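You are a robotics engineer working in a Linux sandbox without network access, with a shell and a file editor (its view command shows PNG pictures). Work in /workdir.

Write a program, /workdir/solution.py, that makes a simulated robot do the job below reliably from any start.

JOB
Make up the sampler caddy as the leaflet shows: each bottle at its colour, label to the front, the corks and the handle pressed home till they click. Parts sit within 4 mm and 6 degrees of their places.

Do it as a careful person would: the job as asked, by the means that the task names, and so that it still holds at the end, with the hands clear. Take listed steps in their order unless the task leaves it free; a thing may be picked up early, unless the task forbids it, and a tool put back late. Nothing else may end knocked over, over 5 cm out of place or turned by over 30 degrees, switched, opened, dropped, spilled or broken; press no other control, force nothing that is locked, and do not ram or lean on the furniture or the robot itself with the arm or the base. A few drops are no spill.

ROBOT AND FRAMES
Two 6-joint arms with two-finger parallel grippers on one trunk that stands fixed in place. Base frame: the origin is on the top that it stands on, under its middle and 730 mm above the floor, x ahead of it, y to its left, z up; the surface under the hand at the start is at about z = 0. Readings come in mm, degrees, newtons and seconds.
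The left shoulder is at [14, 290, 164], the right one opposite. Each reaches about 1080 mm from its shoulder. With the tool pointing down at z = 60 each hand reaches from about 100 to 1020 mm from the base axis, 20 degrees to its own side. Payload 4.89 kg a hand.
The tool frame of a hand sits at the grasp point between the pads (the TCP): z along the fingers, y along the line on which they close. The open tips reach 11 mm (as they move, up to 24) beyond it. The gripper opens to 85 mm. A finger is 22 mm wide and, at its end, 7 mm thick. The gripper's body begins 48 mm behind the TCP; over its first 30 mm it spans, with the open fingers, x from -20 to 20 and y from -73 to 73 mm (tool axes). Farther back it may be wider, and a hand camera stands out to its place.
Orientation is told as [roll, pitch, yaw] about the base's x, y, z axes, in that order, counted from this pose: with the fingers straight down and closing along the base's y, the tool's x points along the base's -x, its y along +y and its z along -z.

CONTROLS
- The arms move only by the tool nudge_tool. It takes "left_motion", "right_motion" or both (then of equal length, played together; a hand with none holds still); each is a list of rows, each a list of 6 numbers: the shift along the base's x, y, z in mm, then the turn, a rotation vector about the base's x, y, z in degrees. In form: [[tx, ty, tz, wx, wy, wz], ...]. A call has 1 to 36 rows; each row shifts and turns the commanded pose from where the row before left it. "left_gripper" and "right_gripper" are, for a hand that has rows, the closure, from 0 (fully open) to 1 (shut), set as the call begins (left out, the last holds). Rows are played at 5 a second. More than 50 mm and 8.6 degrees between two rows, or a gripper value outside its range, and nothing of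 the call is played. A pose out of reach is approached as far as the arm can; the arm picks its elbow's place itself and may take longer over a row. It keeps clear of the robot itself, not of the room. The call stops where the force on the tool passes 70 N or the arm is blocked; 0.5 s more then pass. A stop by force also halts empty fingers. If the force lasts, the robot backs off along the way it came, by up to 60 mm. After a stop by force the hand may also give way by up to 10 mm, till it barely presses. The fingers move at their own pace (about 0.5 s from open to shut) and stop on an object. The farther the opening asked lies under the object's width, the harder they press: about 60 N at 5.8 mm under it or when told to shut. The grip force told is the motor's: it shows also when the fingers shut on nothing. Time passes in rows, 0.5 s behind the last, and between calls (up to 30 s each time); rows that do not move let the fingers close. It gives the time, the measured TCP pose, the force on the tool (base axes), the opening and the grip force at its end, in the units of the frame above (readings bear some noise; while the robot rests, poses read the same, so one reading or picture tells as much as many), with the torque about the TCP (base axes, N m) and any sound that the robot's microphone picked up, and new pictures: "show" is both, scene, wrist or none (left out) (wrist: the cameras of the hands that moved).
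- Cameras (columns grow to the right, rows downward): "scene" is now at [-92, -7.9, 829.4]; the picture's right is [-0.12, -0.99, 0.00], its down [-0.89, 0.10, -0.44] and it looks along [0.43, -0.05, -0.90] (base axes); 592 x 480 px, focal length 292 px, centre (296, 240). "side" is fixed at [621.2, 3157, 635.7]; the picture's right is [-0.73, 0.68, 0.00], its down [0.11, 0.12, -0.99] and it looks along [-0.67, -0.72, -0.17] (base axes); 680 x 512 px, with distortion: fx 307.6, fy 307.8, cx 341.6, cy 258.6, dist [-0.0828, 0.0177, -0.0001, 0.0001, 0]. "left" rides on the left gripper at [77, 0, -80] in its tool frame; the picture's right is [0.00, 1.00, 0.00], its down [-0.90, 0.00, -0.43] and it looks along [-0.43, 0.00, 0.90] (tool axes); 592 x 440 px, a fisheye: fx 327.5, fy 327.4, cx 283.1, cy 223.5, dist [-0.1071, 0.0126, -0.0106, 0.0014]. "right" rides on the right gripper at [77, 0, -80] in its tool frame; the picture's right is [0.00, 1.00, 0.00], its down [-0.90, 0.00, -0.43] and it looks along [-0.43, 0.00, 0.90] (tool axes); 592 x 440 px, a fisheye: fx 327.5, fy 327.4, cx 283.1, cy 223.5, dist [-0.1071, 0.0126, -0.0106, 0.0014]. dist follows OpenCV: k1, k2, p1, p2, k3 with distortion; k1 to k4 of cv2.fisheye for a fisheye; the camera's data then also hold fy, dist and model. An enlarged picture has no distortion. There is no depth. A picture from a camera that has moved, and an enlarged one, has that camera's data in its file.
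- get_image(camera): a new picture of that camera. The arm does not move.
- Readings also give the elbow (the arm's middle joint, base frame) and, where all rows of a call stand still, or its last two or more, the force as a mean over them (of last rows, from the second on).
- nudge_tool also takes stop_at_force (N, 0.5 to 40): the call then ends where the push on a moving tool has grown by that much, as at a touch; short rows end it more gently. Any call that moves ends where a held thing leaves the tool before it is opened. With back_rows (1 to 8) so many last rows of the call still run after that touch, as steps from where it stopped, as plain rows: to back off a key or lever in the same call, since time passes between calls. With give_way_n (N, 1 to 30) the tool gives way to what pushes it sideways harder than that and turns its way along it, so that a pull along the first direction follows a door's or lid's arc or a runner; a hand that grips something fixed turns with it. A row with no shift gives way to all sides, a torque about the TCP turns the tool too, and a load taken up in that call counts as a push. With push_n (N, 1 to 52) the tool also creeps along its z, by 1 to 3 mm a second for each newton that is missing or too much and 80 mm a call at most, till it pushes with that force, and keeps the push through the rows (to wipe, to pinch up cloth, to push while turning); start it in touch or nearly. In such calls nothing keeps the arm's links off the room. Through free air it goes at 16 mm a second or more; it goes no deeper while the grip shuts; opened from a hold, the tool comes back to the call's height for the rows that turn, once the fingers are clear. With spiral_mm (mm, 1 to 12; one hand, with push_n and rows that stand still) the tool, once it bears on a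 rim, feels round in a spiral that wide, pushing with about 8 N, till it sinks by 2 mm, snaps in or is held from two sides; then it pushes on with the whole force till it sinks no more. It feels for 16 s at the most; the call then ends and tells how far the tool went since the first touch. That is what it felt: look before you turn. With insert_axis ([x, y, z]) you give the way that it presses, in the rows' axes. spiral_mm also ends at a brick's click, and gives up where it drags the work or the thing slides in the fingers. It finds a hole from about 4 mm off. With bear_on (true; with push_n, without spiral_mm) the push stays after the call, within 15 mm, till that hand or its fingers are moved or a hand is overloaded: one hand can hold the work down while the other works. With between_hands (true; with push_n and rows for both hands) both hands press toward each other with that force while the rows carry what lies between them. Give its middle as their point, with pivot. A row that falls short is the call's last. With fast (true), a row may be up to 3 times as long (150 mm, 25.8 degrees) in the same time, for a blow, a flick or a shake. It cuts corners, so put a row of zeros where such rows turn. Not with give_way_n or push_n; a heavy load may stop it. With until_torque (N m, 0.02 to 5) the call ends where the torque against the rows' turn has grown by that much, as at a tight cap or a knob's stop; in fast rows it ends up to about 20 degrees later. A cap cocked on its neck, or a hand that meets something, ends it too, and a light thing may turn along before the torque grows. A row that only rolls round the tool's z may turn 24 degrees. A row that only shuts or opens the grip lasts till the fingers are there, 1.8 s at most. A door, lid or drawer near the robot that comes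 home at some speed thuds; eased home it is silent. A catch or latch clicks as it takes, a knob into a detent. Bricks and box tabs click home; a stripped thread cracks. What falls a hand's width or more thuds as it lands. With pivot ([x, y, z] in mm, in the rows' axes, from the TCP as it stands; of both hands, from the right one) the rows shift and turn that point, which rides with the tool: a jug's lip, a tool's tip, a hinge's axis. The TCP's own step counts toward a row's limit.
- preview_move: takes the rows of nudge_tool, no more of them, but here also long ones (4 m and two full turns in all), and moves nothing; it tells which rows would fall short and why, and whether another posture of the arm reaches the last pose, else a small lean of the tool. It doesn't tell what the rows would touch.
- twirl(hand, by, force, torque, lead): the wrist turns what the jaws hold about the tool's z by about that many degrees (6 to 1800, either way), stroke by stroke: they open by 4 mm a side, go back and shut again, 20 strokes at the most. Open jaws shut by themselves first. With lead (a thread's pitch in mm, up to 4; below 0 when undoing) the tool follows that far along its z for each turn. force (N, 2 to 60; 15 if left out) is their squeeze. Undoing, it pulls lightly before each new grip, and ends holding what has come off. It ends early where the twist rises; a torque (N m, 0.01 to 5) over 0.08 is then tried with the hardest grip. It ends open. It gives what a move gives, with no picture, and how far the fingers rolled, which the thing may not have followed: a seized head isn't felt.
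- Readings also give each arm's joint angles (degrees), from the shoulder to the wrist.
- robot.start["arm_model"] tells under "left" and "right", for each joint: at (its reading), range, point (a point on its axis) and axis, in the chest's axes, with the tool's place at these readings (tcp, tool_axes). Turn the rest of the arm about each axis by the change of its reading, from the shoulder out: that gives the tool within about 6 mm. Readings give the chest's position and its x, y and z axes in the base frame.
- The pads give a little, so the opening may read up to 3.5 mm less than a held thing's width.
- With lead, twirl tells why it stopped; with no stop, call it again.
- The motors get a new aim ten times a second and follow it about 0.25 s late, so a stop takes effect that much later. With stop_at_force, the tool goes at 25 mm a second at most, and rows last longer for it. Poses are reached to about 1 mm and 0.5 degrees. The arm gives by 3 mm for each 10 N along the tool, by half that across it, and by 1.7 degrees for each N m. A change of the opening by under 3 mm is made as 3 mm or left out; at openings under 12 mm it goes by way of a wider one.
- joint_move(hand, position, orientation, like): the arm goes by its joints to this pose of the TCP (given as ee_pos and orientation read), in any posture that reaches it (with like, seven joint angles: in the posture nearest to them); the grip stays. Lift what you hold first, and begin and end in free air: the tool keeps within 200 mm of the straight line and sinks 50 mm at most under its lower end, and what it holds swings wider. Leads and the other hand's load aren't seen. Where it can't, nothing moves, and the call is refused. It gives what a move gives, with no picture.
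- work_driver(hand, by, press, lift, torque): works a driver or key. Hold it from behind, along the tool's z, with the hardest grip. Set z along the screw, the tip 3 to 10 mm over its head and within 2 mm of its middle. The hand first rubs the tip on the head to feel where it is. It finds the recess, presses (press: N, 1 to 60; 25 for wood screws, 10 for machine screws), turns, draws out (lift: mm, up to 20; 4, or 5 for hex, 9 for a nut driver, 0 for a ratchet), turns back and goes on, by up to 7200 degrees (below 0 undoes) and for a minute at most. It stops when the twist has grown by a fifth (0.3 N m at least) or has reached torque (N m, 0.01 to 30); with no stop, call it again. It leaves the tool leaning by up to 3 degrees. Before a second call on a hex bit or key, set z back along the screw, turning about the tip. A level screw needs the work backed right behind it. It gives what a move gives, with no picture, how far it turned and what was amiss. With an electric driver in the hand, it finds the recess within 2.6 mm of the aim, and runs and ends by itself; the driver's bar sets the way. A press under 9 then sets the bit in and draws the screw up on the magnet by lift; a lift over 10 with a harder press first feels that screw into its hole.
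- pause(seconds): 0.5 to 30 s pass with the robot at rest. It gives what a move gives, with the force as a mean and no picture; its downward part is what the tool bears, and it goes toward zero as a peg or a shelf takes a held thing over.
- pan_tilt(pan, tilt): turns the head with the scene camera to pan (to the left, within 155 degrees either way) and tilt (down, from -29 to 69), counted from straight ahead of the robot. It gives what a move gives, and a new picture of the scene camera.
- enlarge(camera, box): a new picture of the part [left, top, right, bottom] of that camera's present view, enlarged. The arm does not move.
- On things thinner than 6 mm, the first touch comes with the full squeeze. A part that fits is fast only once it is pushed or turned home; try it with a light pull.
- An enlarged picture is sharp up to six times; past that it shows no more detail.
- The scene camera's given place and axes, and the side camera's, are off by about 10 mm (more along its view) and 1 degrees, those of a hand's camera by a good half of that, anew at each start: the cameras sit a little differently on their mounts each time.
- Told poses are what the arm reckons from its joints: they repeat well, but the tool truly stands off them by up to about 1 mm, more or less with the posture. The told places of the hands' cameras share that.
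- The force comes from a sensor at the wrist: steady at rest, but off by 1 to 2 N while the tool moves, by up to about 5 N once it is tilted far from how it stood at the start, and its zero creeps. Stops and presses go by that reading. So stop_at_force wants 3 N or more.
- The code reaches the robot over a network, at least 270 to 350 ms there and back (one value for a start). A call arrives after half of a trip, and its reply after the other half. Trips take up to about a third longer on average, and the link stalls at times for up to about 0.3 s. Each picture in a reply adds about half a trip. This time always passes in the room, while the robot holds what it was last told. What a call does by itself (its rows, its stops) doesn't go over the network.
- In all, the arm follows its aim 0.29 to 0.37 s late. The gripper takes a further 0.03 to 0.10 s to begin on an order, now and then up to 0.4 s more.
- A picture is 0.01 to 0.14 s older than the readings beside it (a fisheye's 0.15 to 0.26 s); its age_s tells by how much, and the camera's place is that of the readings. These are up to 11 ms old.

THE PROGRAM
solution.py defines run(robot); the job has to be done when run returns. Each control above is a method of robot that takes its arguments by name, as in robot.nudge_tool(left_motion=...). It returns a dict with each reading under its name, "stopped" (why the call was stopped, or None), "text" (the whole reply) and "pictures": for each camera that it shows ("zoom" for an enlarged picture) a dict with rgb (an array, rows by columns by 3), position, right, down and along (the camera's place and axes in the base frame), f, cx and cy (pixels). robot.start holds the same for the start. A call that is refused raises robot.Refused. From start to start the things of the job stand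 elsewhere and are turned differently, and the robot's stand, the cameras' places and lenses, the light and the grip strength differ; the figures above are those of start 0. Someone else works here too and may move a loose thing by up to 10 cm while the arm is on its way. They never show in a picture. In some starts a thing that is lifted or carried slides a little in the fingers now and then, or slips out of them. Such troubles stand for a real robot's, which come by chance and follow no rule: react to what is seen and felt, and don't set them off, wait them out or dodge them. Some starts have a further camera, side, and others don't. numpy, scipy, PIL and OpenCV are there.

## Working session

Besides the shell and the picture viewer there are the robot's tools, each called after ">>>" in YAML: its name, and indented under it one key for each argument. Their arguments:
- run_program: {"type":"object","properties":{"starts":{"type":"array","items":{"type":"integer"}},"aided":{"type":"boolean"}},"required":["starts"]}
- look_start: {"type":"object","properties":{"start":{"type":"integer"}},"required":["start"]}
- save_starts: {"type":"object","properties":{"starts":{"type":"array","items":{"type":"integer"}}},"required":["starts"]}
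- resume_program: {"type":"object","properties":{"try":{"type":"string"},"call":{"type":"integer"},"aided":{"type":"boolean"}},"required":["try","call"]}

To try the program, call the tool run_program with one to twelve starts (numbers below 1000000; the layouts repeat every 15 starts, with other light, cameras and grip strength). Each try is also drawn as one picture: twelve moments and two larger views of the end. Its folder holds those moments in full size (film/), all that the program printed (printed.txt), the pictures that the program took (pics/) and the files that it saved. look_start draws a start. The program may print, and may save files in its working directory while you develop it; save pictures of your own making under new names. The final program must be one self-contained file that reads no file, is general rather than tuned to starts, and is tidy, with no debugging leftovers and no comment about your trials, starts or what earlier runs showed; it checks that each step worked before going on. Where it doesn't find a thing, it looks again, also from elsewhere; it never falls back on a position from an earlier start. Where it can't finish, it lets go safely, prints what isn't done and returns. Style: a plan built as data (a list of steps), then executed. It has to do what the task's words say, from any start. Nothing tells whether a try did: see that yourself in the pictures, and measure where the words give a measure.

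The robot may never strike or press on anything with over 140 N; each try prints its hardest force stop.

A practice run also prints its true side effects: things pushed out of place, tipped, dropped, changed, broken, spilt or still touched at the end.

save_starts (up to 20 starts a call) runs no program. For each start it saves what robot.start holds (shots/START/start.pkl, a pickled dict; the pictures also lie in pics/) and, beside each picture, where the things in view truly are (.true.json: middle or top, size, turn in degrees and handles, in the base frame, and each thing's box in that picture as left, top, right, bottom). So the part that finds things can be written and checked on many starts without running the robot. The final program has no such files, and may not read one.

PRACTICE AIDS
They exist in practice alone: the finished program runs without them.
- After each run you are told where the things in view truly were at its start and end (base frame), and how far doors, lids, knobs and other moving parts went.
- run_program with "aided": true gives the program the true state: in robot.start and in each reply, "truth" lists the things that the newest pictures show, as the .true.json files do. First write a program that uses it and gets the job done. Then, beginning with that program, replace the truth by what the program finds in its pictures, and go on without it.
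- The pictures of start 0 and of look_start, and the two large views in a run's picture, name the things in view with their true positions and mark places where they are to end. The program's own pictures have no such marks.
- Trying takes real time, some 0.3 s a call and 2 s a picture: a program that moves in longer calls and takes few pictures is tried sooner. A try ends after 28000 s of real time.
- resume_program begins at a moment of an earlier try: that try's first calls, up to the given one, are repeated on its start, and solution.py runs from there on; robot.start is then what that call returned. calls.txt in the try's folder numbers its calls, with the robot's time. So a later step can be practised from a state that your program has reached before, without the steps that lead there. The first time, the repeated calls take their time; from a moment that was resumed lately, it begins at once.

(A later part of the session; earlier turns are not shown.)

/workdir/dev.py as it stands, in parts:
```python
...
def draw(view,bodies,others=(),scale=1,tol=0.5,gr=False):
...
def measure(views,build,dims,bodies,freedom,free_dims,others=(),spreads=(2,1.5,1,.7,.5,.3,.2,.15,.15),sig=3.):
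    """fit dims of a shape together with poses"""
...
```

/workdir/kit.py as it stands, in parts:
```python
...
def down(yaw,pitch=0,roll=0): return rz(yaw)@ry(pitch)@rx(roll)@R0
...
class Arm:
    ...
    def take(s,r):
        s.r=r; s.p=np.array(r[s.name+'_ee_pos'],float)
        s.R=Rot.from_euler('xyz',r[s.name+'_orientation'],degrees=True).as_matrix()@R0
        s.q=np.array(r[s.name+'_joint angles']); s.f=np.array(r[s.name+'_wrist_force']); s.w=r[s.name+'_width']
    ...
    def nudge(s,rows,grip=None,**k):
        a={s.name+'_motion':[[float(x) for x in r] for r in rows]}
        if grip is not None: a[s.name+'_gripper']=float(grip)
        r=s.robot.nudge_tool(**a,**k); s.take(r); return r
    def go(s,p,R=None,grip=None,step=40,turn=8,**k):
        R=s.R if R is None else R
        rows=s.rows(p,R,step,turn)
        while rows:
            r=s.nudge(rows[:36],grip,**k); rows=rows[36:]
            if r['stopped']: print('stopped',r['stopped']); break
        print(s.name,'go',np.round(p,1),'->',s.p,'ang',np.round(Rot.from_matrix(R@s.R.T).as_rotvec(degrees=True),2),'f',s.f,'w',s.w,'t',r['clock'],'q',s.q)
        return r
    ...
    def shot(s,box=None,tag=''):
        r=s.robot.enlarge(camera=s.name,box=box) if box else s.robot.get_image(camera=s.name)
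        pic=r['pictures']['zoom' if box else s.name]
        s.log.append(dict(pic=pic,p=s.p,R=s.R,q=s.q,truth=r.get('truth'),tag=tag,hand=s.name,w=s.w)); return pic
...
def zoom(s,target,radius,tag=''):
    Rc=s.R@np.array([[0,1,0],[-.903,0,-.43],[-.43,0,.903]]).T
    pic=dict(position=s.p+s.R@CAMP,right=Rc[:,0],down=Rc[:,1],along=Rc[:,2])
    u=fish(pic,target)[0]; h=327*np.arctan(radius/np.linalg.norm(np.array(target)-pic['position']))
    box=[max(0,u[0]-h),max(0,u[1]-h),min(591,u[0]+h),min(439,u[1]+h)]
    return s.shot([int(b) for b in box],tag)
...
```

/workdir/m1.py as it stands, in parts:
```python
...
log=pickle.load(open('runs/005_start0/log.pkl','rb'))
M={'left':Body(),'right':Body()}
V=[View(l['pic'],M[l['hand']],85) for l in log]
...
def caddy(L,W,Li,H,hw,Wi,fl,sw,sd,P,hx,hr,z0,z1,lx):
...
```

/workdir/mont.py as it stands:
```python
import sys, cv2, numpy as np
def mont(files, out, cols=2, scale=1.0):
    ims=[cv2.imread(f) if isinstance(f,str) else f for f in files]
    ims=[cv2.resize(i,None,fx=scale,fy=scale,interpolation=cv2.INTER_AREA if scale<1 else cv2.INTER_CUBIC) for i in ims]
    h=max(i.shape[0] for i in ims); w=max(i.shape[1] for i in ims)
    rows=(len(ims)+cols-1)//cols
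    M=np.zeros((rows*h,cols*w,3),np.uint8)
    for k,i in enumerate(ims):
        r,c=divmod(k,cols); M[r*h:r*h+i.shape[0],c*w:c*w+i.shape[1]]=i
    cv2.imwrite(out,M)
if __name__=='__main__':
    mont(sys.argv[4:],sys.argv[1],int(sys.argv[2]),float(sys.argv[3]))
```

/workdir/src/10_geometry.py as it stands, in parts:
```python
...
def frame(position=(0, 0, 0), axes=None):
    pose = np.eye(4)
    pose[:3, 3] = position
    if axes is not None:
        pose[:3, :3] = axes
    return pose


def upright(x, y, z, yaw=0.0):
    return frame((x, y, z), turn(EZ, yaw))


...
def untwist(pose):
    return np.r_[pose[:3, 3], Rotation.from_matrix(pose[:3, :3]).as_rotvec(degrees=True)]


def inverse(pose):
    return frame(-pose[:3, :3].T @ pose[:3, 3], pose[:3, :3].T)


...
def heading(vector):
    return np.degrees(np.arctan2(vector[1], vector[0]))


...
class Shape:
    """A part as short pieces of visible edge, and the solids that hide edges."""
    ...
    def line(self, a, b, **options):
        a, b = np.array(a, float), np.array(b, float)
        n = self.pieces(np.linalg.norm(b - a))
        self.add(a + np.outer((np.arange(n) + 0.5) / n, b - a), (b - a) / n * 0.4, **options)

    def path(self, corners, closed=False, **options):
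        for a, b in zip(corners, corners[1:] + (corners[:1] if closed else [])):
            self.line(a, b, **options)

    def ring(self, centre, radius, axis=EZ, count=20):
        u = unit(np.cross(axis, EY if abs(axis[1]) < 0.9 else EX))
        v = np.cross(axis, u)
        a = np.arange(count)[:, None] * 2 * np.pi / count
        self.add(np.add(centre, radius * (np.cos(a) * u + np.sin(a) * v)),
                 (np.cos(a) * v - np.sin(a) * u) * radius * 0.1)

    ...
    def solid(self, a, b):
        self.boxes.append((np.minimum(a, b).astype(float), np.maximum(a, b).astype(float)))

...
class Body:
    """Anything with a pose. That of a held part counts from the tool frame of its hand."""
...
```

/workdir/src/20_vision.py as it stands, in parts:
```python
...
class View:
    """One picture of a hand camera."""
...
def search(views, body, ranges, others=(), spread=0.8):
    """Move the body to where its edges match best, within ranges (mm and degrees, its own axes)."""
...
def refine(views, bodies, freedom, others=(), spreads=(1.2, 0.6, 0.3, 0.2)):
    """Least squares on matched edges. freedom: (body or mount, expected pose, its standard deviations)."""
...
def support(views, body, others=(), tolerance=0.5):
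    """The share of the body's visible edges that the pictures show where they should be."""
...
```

View /workdir/tmp/a.png

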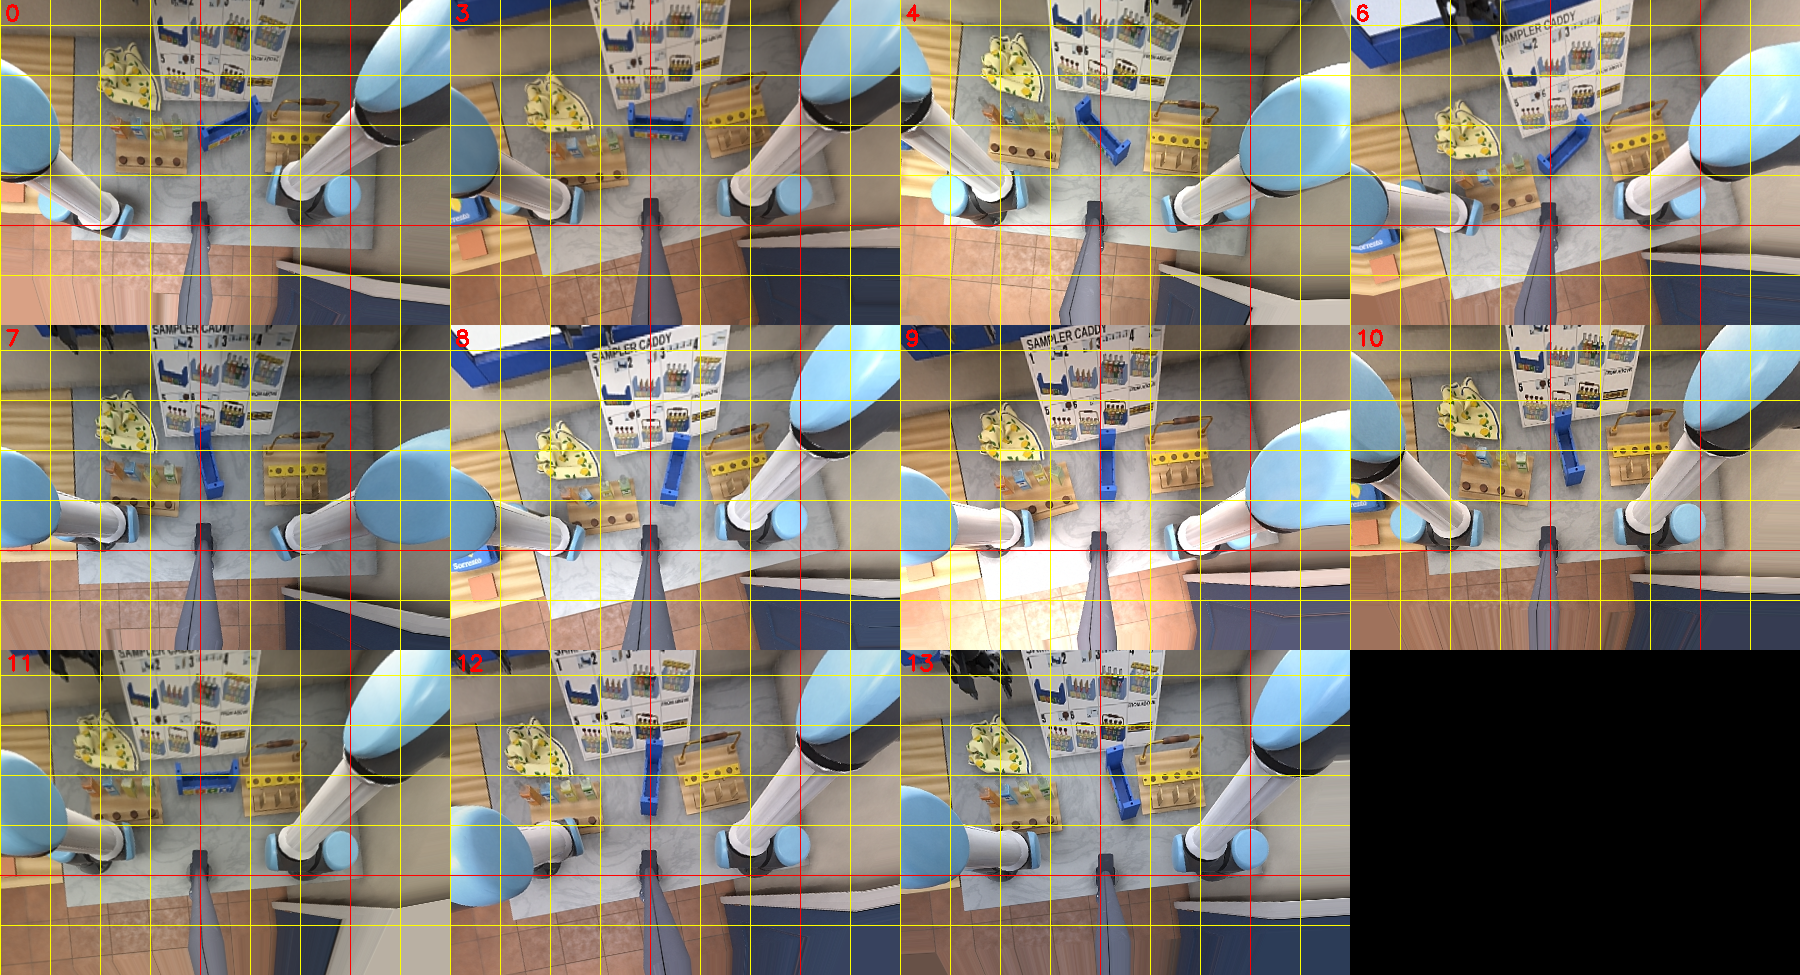

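View /workdir/tmp/b.png

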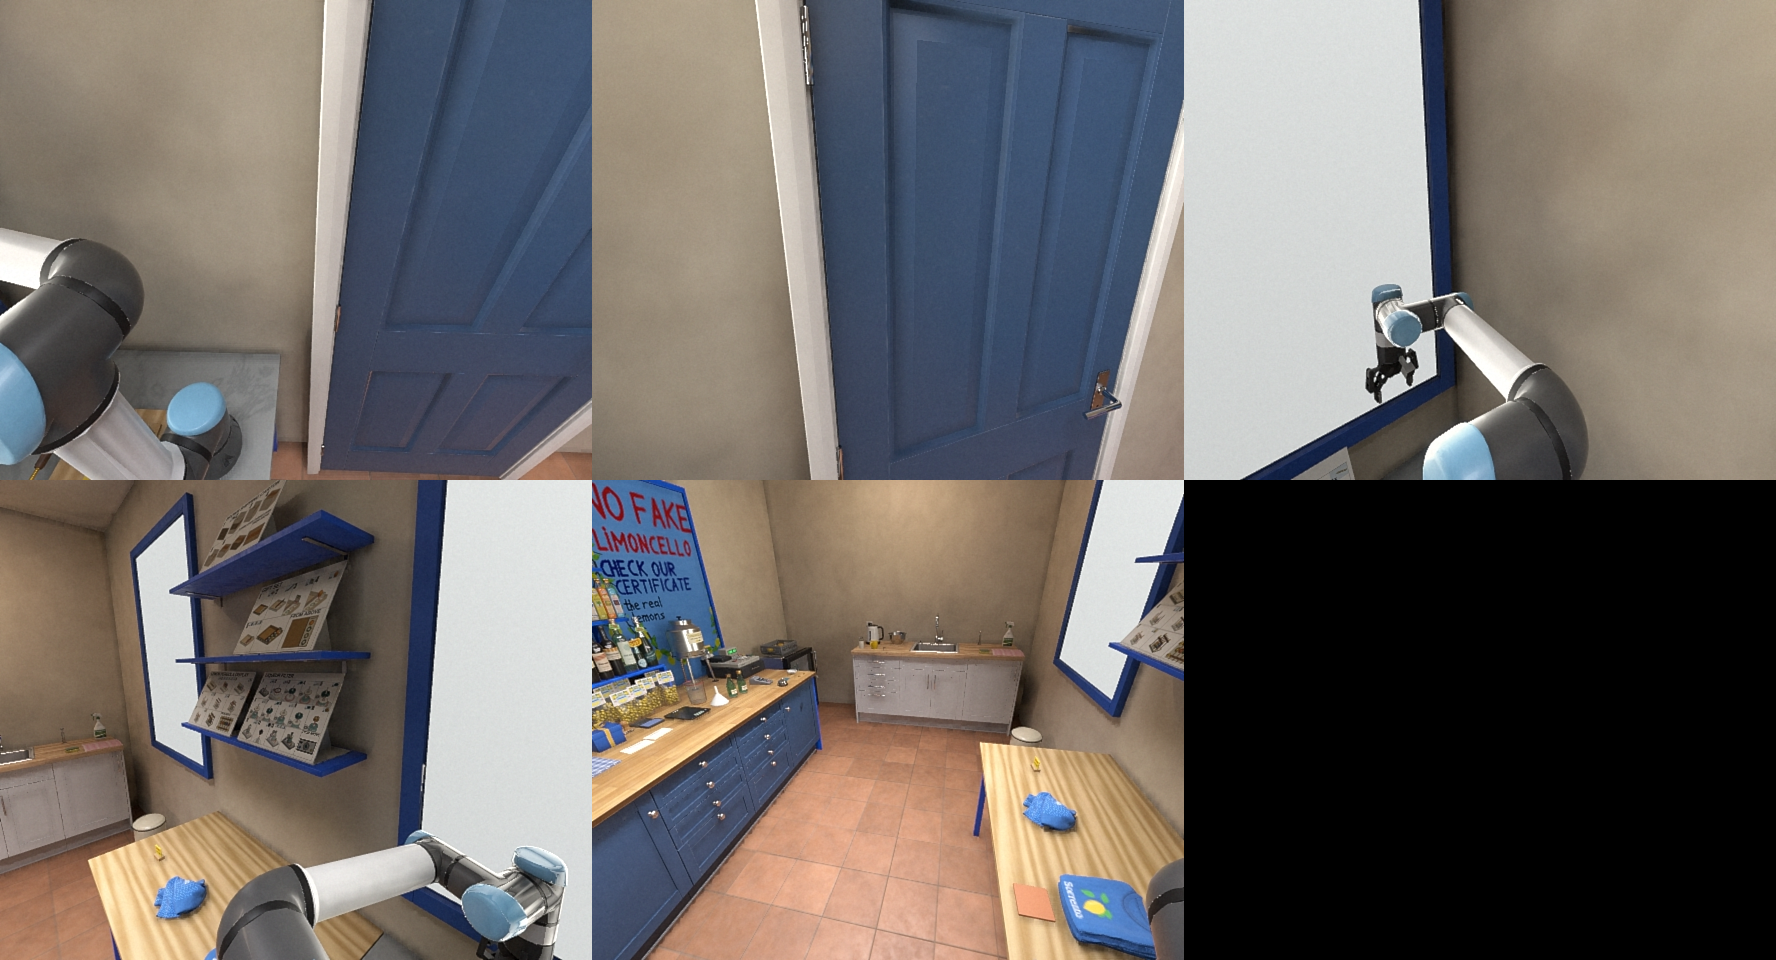

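```bash
cd /workdir
cat > solution.py <<'EOF'
import sys; sys.path.insert(0,'/workdir')
from kit import *
def run(robot):
    L=Arm(robot,'left'); R=Arm(robot,'right')
    L.go([420,330,330]); R.go([400,-150,250],down(20)); R.take(robot.pause(seconds=1)); p0=R.p.copy(); R1=R.R.copy()
    c=np.zeros(6)
    for d,n in (([.2,0,0,0,0,0],14),([-.2,0,0,0,0,0],14),([0,.2,0,0,0,0],10),([0,0,-.5,0,0,0],8),([0,0,0,0,0,.1],12),([0,0,0,.15,0,0],6)):
        for k in range(n):
            c+=d; R.nudge([d,[0]*6]); print(np.round(c,2),np.round(R.p-p0,1),np.round(Rot.from_matrix(R.R@R1.T).as_rotvec(degrees=True),1))
    for p,yaw,pitch in (([213,-400,70],0,0),([213,-400,70],0,25),([189,-338,70],-12,25),([189,-338,70],-12,0)):
        w=Rot.from_matrix(down(yaw,pitch)@R.R.T).as_rotvec(degrees=True)
        a=np.array([400,-400,250.])
        r=robot.preview_move(right_motion=[list(np.r_[a-R.p,w]),list(np.r_[np.r_[p[:2],200]-a,0,0,0]),[0,0,p[2]-200,0,0,0]]); print(r)
EOF
cat > m2.py <<'EOF'
exec(open('m1.py').read().split("dims=dict")[0])
log2=pickle.load(open('runs/006_start0/log.pkl','rb'))
V2=[View(l['pic'],M[l['hand']],l['w']) for l in log2]
d=np.array([untwist(inverse(frame(l['p'],l['R']))@v.tool) for l,v in zip(log2,V2)]); print('tool from cam',d.mean(0),d.std(0),np.median(d,0))
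for k,p in pickle.load(open('tmp/mounts0.pkl','rb')).items(): M[k].pose=p
dims=dict(L=109.5,W=30,Li=91.8,H=110,hw=42.6,Wi=21.4,fl=5,sw=3.15,sd=3.4,P=47.1,hx=100.6,hr=4.65,z0=4,z1=39,lx=92)
cv=[v for v,l in zip(V,log) if l['tag']=='caddy' and v is not V[17]]+V2[:8]
C=Body(caddy(**dims),upright(360.2,-108.8,1,-66.6)); C0=C.pose.copy()
fr=[(C,C0,[2,2,5,.1,.1,1])]+[(m,np.eye(4),[5,5,5,.6,.6,.6]) for m in M.values()]+[(v.slack,np.eye(4),[.3,.3,.3,.05,.05,.05]) for v in cv]
refine(cv,[C],fr,spreads=(3,2,1))
dims=measure(cv,caddy,dims,[C],fr,list(dims))
print(C.pose[:3,3],heading(C.pose[:,0]),C.pose[:3,2]*57,{k:untwist(m.pose) for k,m in M.items()})
for v in cv[-8:]: print(untwist(v.slack.pose),round(support([v],C),2))
pickle.dump({k:m.pose for k,m in M.items()},open('tmp/mounts1.pkl','wb'))
mont([draw(v,[],gr=True) for v in V2[8:22:4]+V2[9:22:4]],'tmp/a.png',4,.75)
EOF
python3 m2.py
```

```text
tool from cam [-0.73  0.1  -0.5  -0.02 -0.02  0.03] [0.4  0.52 0.41 0.03 0.03 0.03] [-0.9  -0.13 -0.31 -0.01 -0.02  0.03]
tool from cam [-1.   -0.35 -0.12  0.04 -0.06 -0.01] [0.06 0.13 0.09 0.03 0.04 0.03] [-1.02 -0.37 -0.15  0.05 -0.08 -0.03]
L=109.23(0.14)  W=29.84(0.04)  Li=91.64(0.12)  H=108.72(0.17)  hw=41.68(0.10)  Wi=21.32(0.03)  fl=4.82(0.09)  sw=3.12(0.02)  sd=3.36(0.03)  P=46.99(0.07)  hx=100.42(0.13)  hr=4.62(0.02)  z0=3.76(0.10)  z1=38.72(0.10)  lx=91.83(0.13)
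[ 360.22 -108.8     3.03] -66.48307072117076 [-0.06  0.01 57.  ] {'left': array([ 0.02,  1.26,  3.46, -0.59,  0.17,  0.49]), 'right': array([ 0.48,  0.86, -5.85,  0.54, -0.1 , -0.06])}
[-0.14 -0.09 -0.17  0.04  0.   -0.02] 0.97
[-0.15  0.13 -0.52  0.02  0.    0.06] 0.92
[ 0.09 -0.06  0.05  0.01  0.03  0.01] 0.88
[-0.24  0.26 -0.08 -0.06 -0.02 -0.03] 0.94
[0.12 0.04 0.   0.03 0.02 0.  ] 0.97
[ 0.11 -0.07  0.11  0.04  0.02 -0.01] 0.96
[-0.09  0.08 -0.02  0.02  0.02 -0.03] 0.94
[-0.01 -0.09  0.22 -0.05 -0.01 -0.05] 0.95
```

>>> run_program:
  starts: [0]

```text
start 0: the program ran to its end; ended at 101 s after 71 calls; force stops 0; side effects: none; picture: runs/008_start0/film.png
truly, at the start (base frame, mm): sampler caddy middle [359.0, -109.0, 56.0], turned -66.0 degrees; caddy divider middle [246.0, -324.0, 37.0], turned -93.0 degrees; caddy divider middle [243.0, -384.0, 37.0], turned -93.0 degrees; caddy divider middle [240.0, -444.0, 37.0], turned -93.0 degrees; lemon sampler bottle middle [350.0, 147.0, 76.0], turned -91.0 degrees; melon sampler bottle middle [357.0, 289.0, 76.0], turned -99.0 degrees; pistachio sampler bottle middle [346.0, 75.0, 76.0], turned -87.0 degrees; aniseed sampler bottle middle [353.0, 218.0, 76.0], turned -95.0 degrees; neck yoke middle [326.0, -388.0, 19.0], turned -93.0 degrees; wood topped cork middle [245.0, 154.0, 23.0], turned -93.0 degrees; wood topped cork middle [252.0, 289.0, 23.0], turned -93.0 degrees; wood topped cork middle [241.0, 86.0, 23.0], turned -93.0 degrees; wood topped cork middle [248.0, 222.0, 23.0], turned -93.0 degrees; caddy handle middle [408.0, -392.0, 61.0], turned -93.0 degrees; sampler leaflet middle [581.0, -79.0, 133.0], turned -92.0 degrees; lemon print tea towel middle [573.0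, 284.0, 18.0], its own corners [[666.0, 299.0, 1.0], [541.0, 397.0, 1.0], [508.0, 147.0, 1.0], [712.0, 265.0, 1.0]], 31% lying open
truly, at the end (base frame, mm): sampler caddy middle [359.0, -109.0, 56.0], turned -66.0 degrees; caddy divider middle [246.0, -324.0, 37.0], turned -93.0 degrees; caddy divider middle [243.0, -384.0, 37.0], turned -93.0 degrees; caddy divider middle [240.0, -444.0, 37.0], turned -93.0 degrees; lemon sampler bottle middle [350.0, 147.0, 76.0], turned -91.0 degrees; melon sampler bottle middle [357.0, 289.0, 76.0], turned -99.0 degrees; pistachio sampler bottle middle [346.0, 75.0, 76.0], turned -87.0 degrees; aniseed sampler bottle middle [353.0, 218.0, 76.0], turned -95.0 degrees; neck yoke middle [326.0, -388.0, 19.0], turned -93.0 degrees; wood topped cork middle [245.0, 154.0, 23.0], turned -93.0 degrees; wood topped cork middle [252.0, 289.0, 23.0], turned -93.0 degrees; wood topped cork middle [241.0, 86.0, 23.0], turned -93.0 degrees; wood topped cork middle [248.0, 222.0, 23.0], turned -93.0 degrees; caddy handle middle [408.0, -392.0, 61.0], turned -93.0 degrees; sampler leaflet middle [581.0, -79.0, 133.0], turned -92.0 degrees; yoke board middle [318.0, -388.0, 14.0], turned -93.0 degrees
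.  0.  0.5]
[ 0.   2.  -4.   0.   0.   0.7] [-0.9  2.1 -3.7] [0.  0.  0.5]
[ 0.   2.  -4.   0.   0.   0.8] [-0.9  2.1 -3.7] [0.  0.  0.5]
[ 0.   2.  -4.   0.   0.   0.9] [-0.9  2.1 -3.7] [0.  0.  0.5]
[ 0.  2. -4.  0.  0.  1.] [-0.9  2.1 -3.7] [0.  0.  0.5]
[ 0.   2.  -4.   0.   0.   1.1] [-0.9  2.1 -3.7] [0. 0. 1.]
[ 0.   2.  -4.   0.   0.   1.2] [-0.9  2.1 -3.7] [0. 0. 1.]
[ 0.    2.   -4.    0.15  0.    1.2 ] [-0.9  2.1 -3.7] [0. 0. 1.]
[ 0.   2.  -4.   0.3  0.   1.2] [-0.9  2.1 -3.7] [0. 0. 1.]
[ 0.    2.   -4.    0.45  0.    1.2 ] [-0.9  2.  -3.7] [ 0.6 -0.1  1. ]
[ 0.   2.  -4.   0.6  0.   1.2] [-0.9  2.  -3.8] [ 0.6 -0.1  1. ]
[ 0.    2.   -4.    0.75  0.    1.2 ] [-0.9  2.  -3.8] [ 0.6 -0.1  1. ]
[ 0.   2.  -4.   0.9  0.   1.2] [-0.9  1.9 -3.8] [ 1.  -0.2  1. ]
{'stopped': None, 'text': "right hand would fall short: row 2, 3 (row 2: the arm would meet the robot's body; short by 36.0 mm and 0.0 degrees; no clear posture reaches the last pose from here; it does with the tool turned by [-21.0, 21.0, 0.0] degrees about the base axes)", 'right hand would fall short': "row 2, 3 (row 2: the arm would meet the robot's body; short by 36.0 mm and 0.0 degrees; no clear posture reaches the last pose from here; it does with the tool turned by [-21.0, 21.0, 0.0] degrees about the base axes)", 'pictures': {}}
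{'stopped': None, 'text': 'every row is in reach', 'every row is in reach': '', 'pictures': {}}
{'stopped': None, 'text': "right hand would fall short: row 3 (row 3: the arm would meet the robot's body; short by 131.0 mm and 0.0 degrees; no clear posture reaches the last pose from here; it does with the tool turned by [-13.0, 3.0, 6.0] degrees about the base axes)", 'right hand would fall short': "row 3 (row 3: the arm would meet the robot's body; short by 131.0 mm and 0.0 degrees; no clear posture reaches the last pose from here; it does with the tool turned by [-13.0, 3.0, 6.0] degrees about the base axes)", 'pictures': {}}
{'stopped': None, 'text': "right hand would fall short: row 2, 3 (row 2: the arm would meet the robot's body; short by 18.0 mm and 0.0 degrees; no clear posture reaches the last pose from here; it does with the tool turned by [-29.0, 6.0, 0.0] degrees about the base axes)", 'right hand would fall short': "row 2, 3 (row 2: the arm would meet the robot's body; short by 18.0 mm and 0.0 degrees; no clear posture reaches the last pose from here; it does with the tool turned by [-29.0, 6.0, 0.0] degrees about the base axes)", 'pictures': {}}
```

```bash
cd /workdir; D=$(ls -d runs/* | tail -1); head -66 $D/printed.txt | tr -s ' ' | paste - - 
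```

```text
left go [420 330 330] err [-0.3 0.4 -0.1] ang [0. 0. 0.] f [ 0. -0.8 0.2] w 85.0 t 3.4	right go [ 400 -150 250] err [ 0.8 0. -0.9] ang [ 0. 0. -0.1] f [ 0.3 -0.1 -0.1] w 85.0 t 7.2
[0.2 0. 0. 0. 0. 0. ] [0. 0. 0.] [0. 0. 0.]	[0.4 0. 0. 0. 0. 0. ] [0. 0. 0.] [0. 0. 0.]
[0.6 0. 0. 0. 0. 0. ] [0. 0. 0.] [0. 0. 0.]	[0.8 0. 0. 0. 0. 0. ] [0. 0. 0.] [0. 0. 0.]
[1. 0. 0. 0. 0. 0.] [0. 0. 0.] [0. 0. 0.]	[1.2 0. 0. 0. 0. 0. ] [ 1.1 -0.3 -0.3] [0. 0. 0.]
[1.4 0. 0. 0. 0. 0. ] [ 1.1 -0.3 -0.3] [0. 0. 0.]	[1.6 0. 0. 0. 0. 0. ] [ 1.1 -0.3 -0.3] [0. 0. 0.]
[1.8 0. 0. 0. 0. 0. ] [ 1.1 -0.3 -0.3] [0. 0. 0.]	[2. 0. 0. 0. 0. 0.] [ 1.1 -0.3 -0.3] [0. 0. 0.]
[2.2 0. 0. 0. 0. 0. ] [ 1.9 -0.3 -0.1] [0. 0. 0.]	[2.4 0. 0. 0. 0. 0. ] [ 1.9 -0.3 -0.1] [0. 0. 0.]
[2.6 0. 0. 0. 0. 0. ] [ 1.9 -0.3 -0.1] [0. 0. 0.]	[2.8 0. 0. 0. 0. 0. ] [ 1.9 -0.3 -0.1] [0. 0. 0.]
[2.6 0. 0. 0. 0. 0. ] [ 1.9 -0.3 -0.1] [0. 0. 0.]	[2.4 0. 0. 0. 0. 0. ] [ 1.9 -0.3 -0.1] [0. 0. 0.]
[2.2 0. 0. 0. 0. 0. ] [ 1.9 -0.3 -0.1] [0. 0. 0.]	[2. 0. 0. 0. 0. 0.] [ 1.9 -0.3 -0.1] [0. 0. 0.]
[1.8 0. 0. 0. 0. 0. ] [ 1.1 -0.1 0.8] [0. 0. 0.]	[1.6 0. 0. 0. 0. 0. ] [ 1.1 -0.1 0.8] [0. 0. 0.]
[1.4 0. 0. 0. 0. 0. ] [ 1.1 -0.1 0.8] [0. 0. 0.]	[1.2 0. 0. 0. 0. 0. ] [ 1.1 -0.1 0.8] [0. 0. 0.]
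[1. 0. 0. 0. 0. 0.] [ 0. -0.2 0.6] [0. 0. 0.]	[0.8 0. 0. 0. 0. 0. ] [ 0.1 -0.2 0.5] [0. 0. 0.]
[0.6 0. 0. 0. 0. 0. ] [ 0.1 -0.2 0.5] [0. 0. 0.]	[0.4 0. 0. 0. 0. 0. ] [ 0.1 -0.2 0.5] [0. 0. 0.]
[0.2 0. 0. 0. 0. 0. ] [ 0.1 -0.2 0.5] [0. 0. 0.]	[0. 0. 0. 0. 0. 0.] [-1.1 -0.2 0.5] [0. 0. 0.]
[0. 0.2 0. 0. 0. 0. ] [-1. -0.2 0.5] [0. 0. 0.]	[0. 0.4 0. 0. 0. 0. ] [-1. -0.2 0.5] [0. 0. 0.]
[0. 0.6 0. 0. 0. 0. ] [-1. -0.2 0.5] [0. 0. 0.]	[0. 0.8 0. 0. 0. 0. ] [-1. -0.2 0.5] [0. 0. 0.]
[0. 1. 0. 0. 0. 0.] [-0.7 1. 0.5] [0. 0. 0.]	[0. 1.2 0. 0. 0. 0. ] [-0.7 1. 0.6] [0. 0. 0.]
[0. 1.4 0. 0. 0. 0. ] [-0.7 1. 0.5] [0. 0. 0.]	[0. 1.6 0. 0. 0. 0. ] [-0.7 1. 0.6] [0. 0. 0.]
[0. 1.8 0. 0. 0. 0. ] [-0.7 1. 0.5] [0. 0. 0.]	[0. 2. 0. 0. 0. 0.] [-0.6 1.9 0.4] [0. 0. 0.]
[ 0. 2. -0.5 0. 0. 0. ] [-0.7 2.1 -0.6] [0. 0. 0.]	[ 0. 2. -1. 0. 0. 0.] [-0.7 2.1 -0.5] [0. 0. 0.]
[ 0. 2. -1.5 0. 0. 0. ] [-0.7 2.1 -0.5] [0. 0. 0.]	[ 0. 2. -2. 0. 0. 0.] [-0.7 1.9 -1.5] [0. 0. 0.]
[ 0. 2. -2.5 0. 0. 0. ] [-0.7 1.9 -1.5] [0. 0. 0.]	[ 0. 2. -3. 0. 0. 0.] [-0.8 2. -2.6] [0. 0. 0.]
[ 0. 2. -3.5 0. 0. 0. ] [-0.8 2. -2.6] [0. 0. 0.]	[ 0. 2. -4. 0. 0. 0.] [-0.9 2.1 -3.7] [0. 0. 0.]
[ 0. 2. -4. 0. 0. 0.1] [-0.9 2.1 -3.6] [0. 0. 0.]	[ 0. 2. -4. 0. 0. 0.2] [-0.9 2.1 -3.6] [0. 0. 0.]
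[ 0. 2. -4. 0. 0. 0.3] [-0.9 2.1 -3.6] [0. 0. 0.]	[ 0. 2. -4. 0. 0. 0.4] [-0.9 2.1 -3.6] [0. 0. 0.]
[ 0. 2. -4. 0. 0. 0.5] [-0.9 2.1 -3.7] [0. 0. 0.]	[ 0. 2. -4. 0. 0. 0.6] [-0.9 2.1 -3.7] [0. 0. 0.5]
[ 0. 2. -4. 0. 0. 0.7] [-0.9 2.1 -3.7] [0. 0. 0.5]	[ 0. 2. -4. 0. 0. 0.8] [-0.9 2.1 -3.7] [0. 0. 0.5]
[ 0. 2. -4. 0. 0. 0.9] [-0.9 2.1 -3.7] [0. 0. 0.5]	[ 0. 2. -4. 0. 0. 1.] [-0.9 2.1 -3.7] [0. 0. 0.5]
[ 0. 2. -4. 0. 0. 1.1] [-0.9 2.1 -3.7] [0. 0. 1.]	[ 0. 2. -4. 0. 0. 1.2] [-0.9 2.1 -3.7] [0. 0. 1.]
[ 0. 2. -4. 0.15 0. 1.2 ] [-0.9 2.1 -3.7] [0. 0. 1.]	[ 0. 2. -4. 0.3 0. 1.2] [-0.9 2.1 -3.7] [0. 0. 1.]
[ 0. 2. -4. 0.45 0. 1.2 ] [-0.9 2. -3.7] [ 0.6 -0.1 1. ]	[ 0. 2. -4. 0.6 0. 1.2] [-0.9 2. -3.8] [ 0.6 -0.1 1. ]
[ 0. 2. -4. 0.75 0. 1.2 ] [-0.9 2. -3.8] [ 0.6 -0.1 1. ]	[ 0. 2. -4. 0.9 0. 1.2] [-0.9 1.9 -3.8] [ 1. -0.2 1. ]
```

```bash
cd /workdir
cat > m3.py <<'EOF'
from dev import *
log=pickle.load(open('runs/005_start0/log.pkl','rb'))
M={k:Body(pose=p) for k,p in pickle.load(open('tmp/mounts1.pkl','rb')).items()}
V=[View(l['pic'],M[l['hand']],85) for l in log]
ims=[]
def run(build,dims,poses,idx,sig,rng,fixed=(),show=(0,),spreads=(1.5,1,.7,.5,.3,.2,.15,.15)):
    vs=[V[i] for i in idx]; bs=[Body(build(**dims),p) for p in poses]
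    for b in bs: search(vs,b,rng)
    fr=[(b,b.pose.copy(),sig) for b in bs]+[(v.slack,np.eye(4),[.25,.25,.25,.04,.04,.04]) for v in vs]
    d=measure(vs,build,dims,bs,fr,[k for k in dims if k not in fixed],spreads=spreads)
    for b in bs: print('  ',b.pose[:3,3],round(heading(b.pose[:,0]),1),b.pose[:2,2]*57.3,round(support(vs,b),2))
    for i in show: ims.append(draw(vs[i],bs))
def yoke(L,W,T,P,r,hx,hr):
    s=Shape(8); s.box((-L,-W,-T),(L,W,0))
    for k in (-1.5,-.5,.5,1.5): s.ring((k*P,0,0),r)
    for k in (-1,1): s.ring((k*hx,0,0),hr,count=12)
    return s
run(yoke,dict(L=109.5,W=21,T=6,P=47.1,r=12.5,hx=100.6,hr=5),[upright(327,-388,22,-93)],[35,38,41,42,44],[3,3,3,.2,.2,1],[3,3,2,0,0,1])
def div(t,w,h):
    s=Shape(5); s.path([(-t,-w,0),(t,-w,0),(t,w,0),(-t,w,0)],closed=True); s.solid((-t,-w,-58),(t,w,0))
    for a in (-t,t):
        for b in (-w,w): s.line((a,b,0),(a,b,-h))
    return s
run(div,dict(t=2.5,w=24,h=44),[upright(247,-324,66,-93),upright(244,-384,66,-93),upright(241,-444,66,-93)],[33,34,36,37,39,40],[3,3,1,1,1,1],[3,3,2,0,0,1],fixed=['h'],show=(1,2))
def handle(hx,r,gl,gr,cz,ch,cr,bend):
    s=Shape(6); s.rod((-gl+4,0,0),(gl-4,0,0),gr)
    for k in (-1,1):
        s.rod((k*(gl+2),0,0),(k*(hx-bend),0,0),r); s.rod((k*hx,0,-bend),(k*hx,0,cz+3),r)
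        s.ring((k*hx,0,cz),cr,count=16); s.ring((k*hx,0,cz-ch),cr,count=16); s.rods.append((np.array([k*hx,0,cz-ch]),np.array([k*hx,0,cz]),cr))
        s.ring((k*gl,0,0),gr-2.5,axis=EX,count=12)
    return s
run(handle,dict(hx=100.6,r=4,gl=42,gr=10,cz=-72,ch=3,cr=8,bend=16),[upright(409,-392,103,-93)],[42,43,44,45,46,47],[3,3,3,1,.5,1],[3,3,2,1,0,1],fixed=['bend'],show=(0,1,2),spreads=(3,2,1.5,1,.7,.5,.3,.2,.2))
def cork(r,c,h):
    s=Shape(4); s.ring((0,0,0),r-c,count=24); s.ring((0,0,-c),r,count=24); s.ring((0,0,-h),r,count=24); s.rod((0,0,-c),(0,0,-h),r); return s
run(cork,dict(r=14.3,c=1,h=12),[upright(245,154,36,0)],[12,13],[3,3,1,.2,.2,.1],[3,3,1,0,0,0])
def bottle(w,z0,z1,lw,l0,l1,b0,b1,R,ri,top,sr,sz,g,gz):
    s=Shape(5); s.box((-w,-w,z0),(w,w,z1)); s.rod((0,0,sz+12),(0,0,top-2),R,solid=False); s.ring((0,0,top),ri); s.ring((0,0,top-1),R); s.ring((0,0,sz),sr)
    s.path([(-lw,-20.2,l0),(lw,-20.2,l0),(lw,-20.2,l1),(-lw,-20.2,l1)],closed=True,facing=-EY)
    for z in (b0,b1): s.line((-lw,-20.2,z),(lw,-20.2,z),facing=-EY)
    return s
run(bottle,dict(w=17.3,z0=5,z1=86,lw=15.5,l0=38,l1=80,b0=43,b1=72,R=10.5,ri=8,top=135,sr=17,sz=90,g=20,gz=90),[upright(350,147,8,-91),upright(353,218,8,-95)],list(range(12)),[3,3,.2,.1,.1,1],[3,3,0,0,0,2],fixed=['g','gz'],show=(0,1,4,7,9),spreads=(3,2,1.5,1,.7,.5,.3,.2,.2))
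mont(ims[:6],'tmp/a.png',3); mont(ims[6:],'tmp/b.png',3)
EOF
python3 m3.py
```

```text
L=109.46(0.18)  W=20.87(0.05)  T=5.09(0.17)  P=47.01(0.07)  r=12.23(0.03)  hx=100.57(0.16)  hr=5.53(0.04)
   [ 326.04 -389.15   21.33] -92.9 [-0.03  0.08] 1.0
t=2.29(0.02)  w=23.42(0.04)
   [ 245.9  -325.1    65.54] -92.8 [-0.01  0.05] 0.97
   [ 242.81 -384.91   65.65] -92.9 [0.03 0.07] 0.98
   [ 239.65 -444.58   65.68] -93.0 [-0.04  0.27] 0.92
hx=100.48(0.16)  r=3.82(0.02)  gl=45.15(0.10)  gr=9.86(0.04)  cz=-70.20(0.21)  ch=4.80(0.13)  cr=7.93(0.03)
   [ 408.   -393.07  103.02] -92.9 [-0.07  0.1 ] 0.89
r=14.40(0.05)  c=1.01(0.04)  h=11.94(0.14)
   [244.45 153.36  36.38] -0.0 [0.05 0.02] 1.0
w=18.62(0.02)  z0=8.27(0.35)  z1=89.91(0.24)  lw=15.06(0.05)  l0=41.71(0.31)  l1=83.35(0.27)  b0=41.72(0.31)  b1=74.43(0.27)  R=8.98(0.02)  ri=8.73(0.02)  top=135.90(0.21)  sr=17.00(3.00)  sz=90.00(3.00)
   [349.16 147.23   8.13] -89.2 [ 0.03 -0.39] 0.79
   [352.87 217.7    7.94] -94.8 [ 0.11 -0.09] 0.78
```

View /workdir/tmp/b.png

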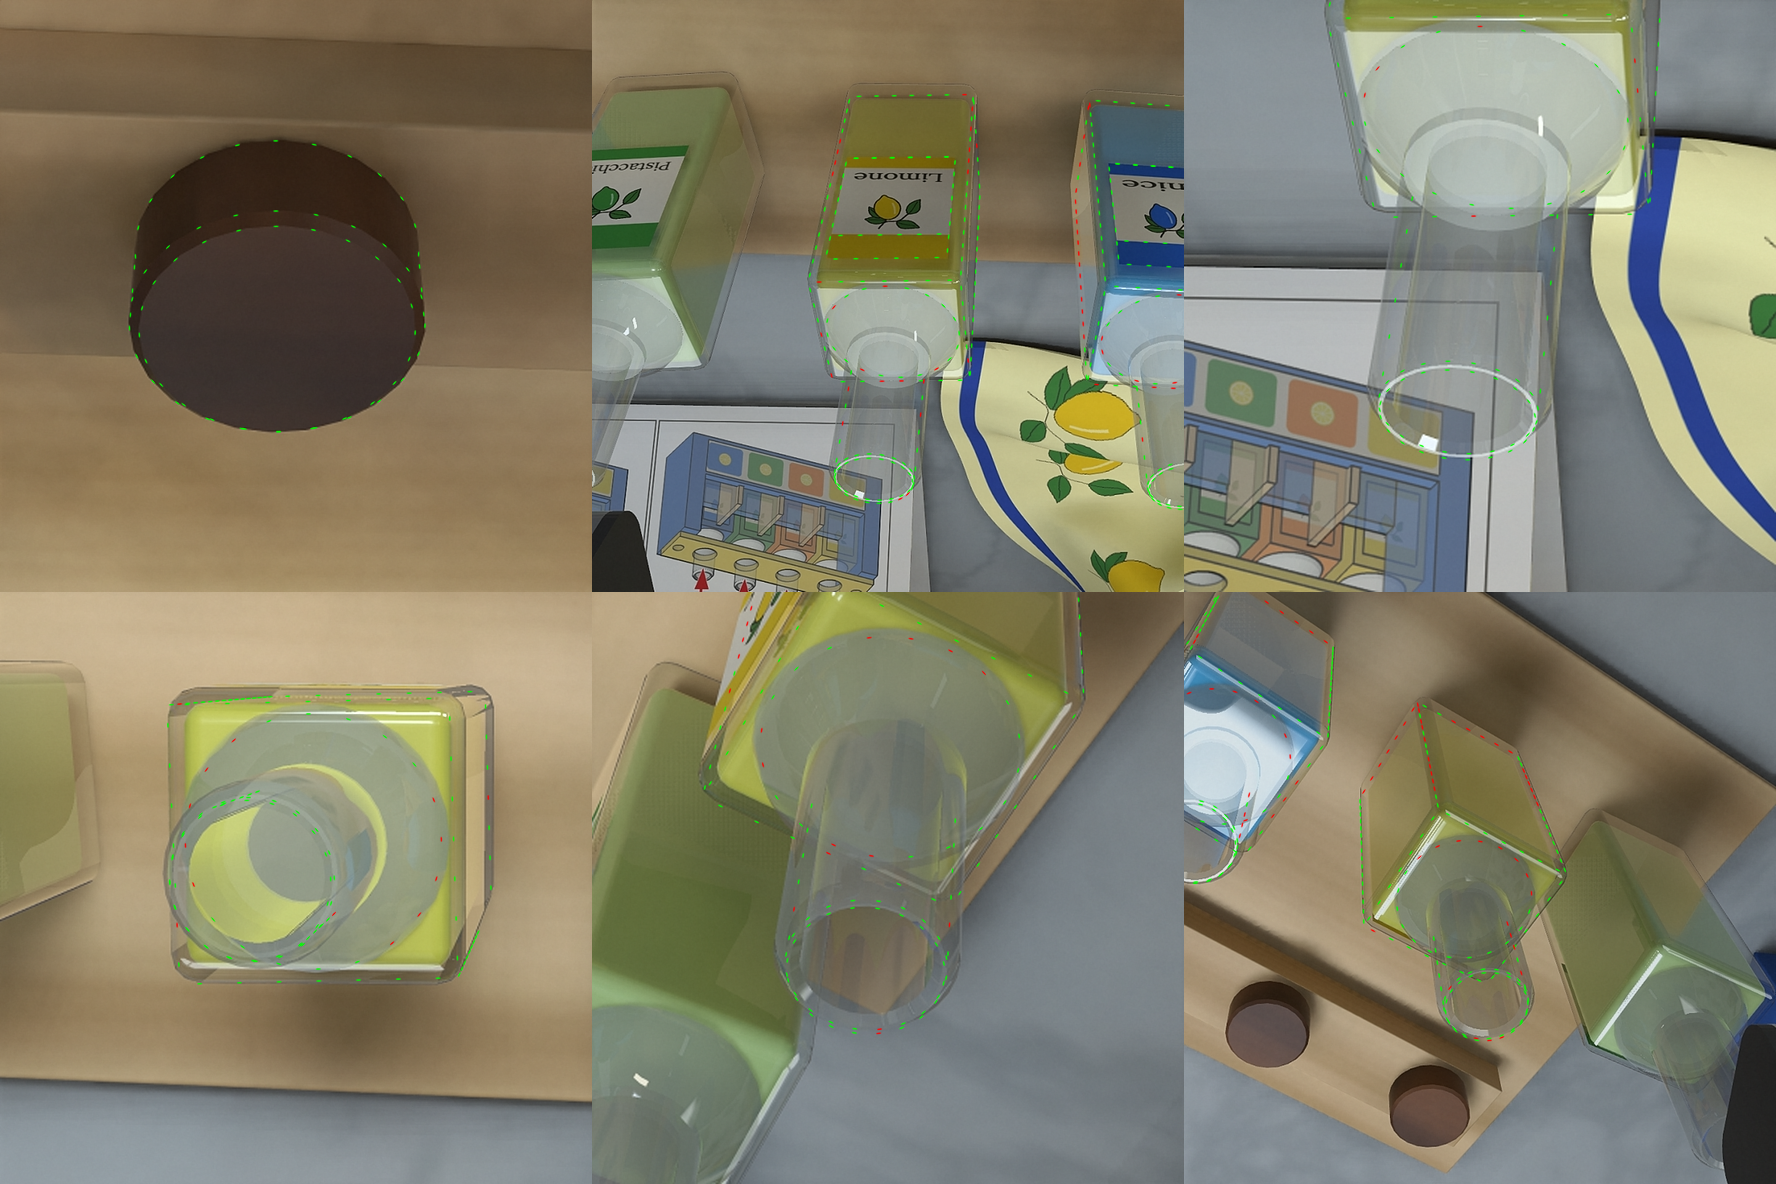

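```bash
cd /workdir
cat > solution.py <<'EOF'
import sys; sys.path.insert(0,'/workdir')
from kit import *
def run(robot):
    L=Arm(robot,'left'); R=Arm(robot,'right')
    def rest(A): A.take(robot.pause(seconds=.5))
    def pick(A,p,yaw,pre,g,lift):
        A.go([p[0],p[1],300],down(yaw),grip=1-pre/85); A.go([p[0],p[1],p[2]+25]); A.go(p,stop_at_force=10,step=8)
        r=A.nudge([[0]*6],grip=g); print('grip',A.w,r[A.name+'_grip_force'],A.f); r=A.go([p[0],p[1],p[2]+40],step=8); A.go([p[0],p[1],lift]); print(A.w)
    def put(A,p,yaw,pre):
        A.go([p[0],p[1],300],down(yaw)); A.go([p[0],p[1],p[2]+40]); A.go([p[0],p[1],p[2]-3],stop_at_force=6,step=8); A.nudge([[0]*6],grip=1-pre/85); A.go([p[0],p[1],300])
    R.go([470,-330,372])
    pick(L,[349.5,147,139],-1,45,1,300)
    L.go([380,100,330],down(0)); R.go([420,-170,300],down(90,-60)); rest(L); rest(R)
    L.shot(tag='ownb'); L.zoom(L.p+[0,0,-60],75,'ownb')
    for yaw in (0,90,45):
        L.go(L.p,down(yaw)); rest(L); R.zoom(L.p+[0,0,-62],80,'sideb'); R.zoom(L.p+[0,0,-25],35,'sideb'); L.zoom(L.p+[0,0,-60],75,'ownb')
    put(L,[349.5,147,139],-1,45)
    pick(L,[244.5,153.5,49],-20,50,1,300)
    L.go([380,100,300],down(0)); rest(L); L.zoom(L.p+[0,0,-22],30,'ownc'); L.go(L.p,down(0)); R.zoom(L.p+[0,0,-22],25,'sidec'); L.go(L.p,down(90)); rest(L); R.zoom(L.p+[0,0,-22],25,'sidec')
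    put(L,[244.5,153.5,49],-20,50)
    R.go([470,-330,372],down(0)); L.go([420,170,300],down(-90,-60))
    pick(R,[408,-393,115],87,45,1,300)
    R.go([420,-100,330],down(87)); rest(R); rest(L); R.shot(tag='ownh'); L.zoom(R.p+[0,0,-60],125,'sideh')
    R.go([420,-150,330],down(87)); rest(R);  L.zoom(R.p+[0,0,-50],125,'sideh')
    R.go([320,-100,330],down(0)); rest(R);  L.zoom(R.p+[100,0,-90],28,'sideh'); L.zoom(R.p+[0,0,-50],125,'sideh')
    R.go([420,-200,330],down(45)); put(R,[408,-393,115],87,45)
    pickle.dump(L.log+R.log,open('log.pkl','wb'))
EOF
```

```text
(no output)
```

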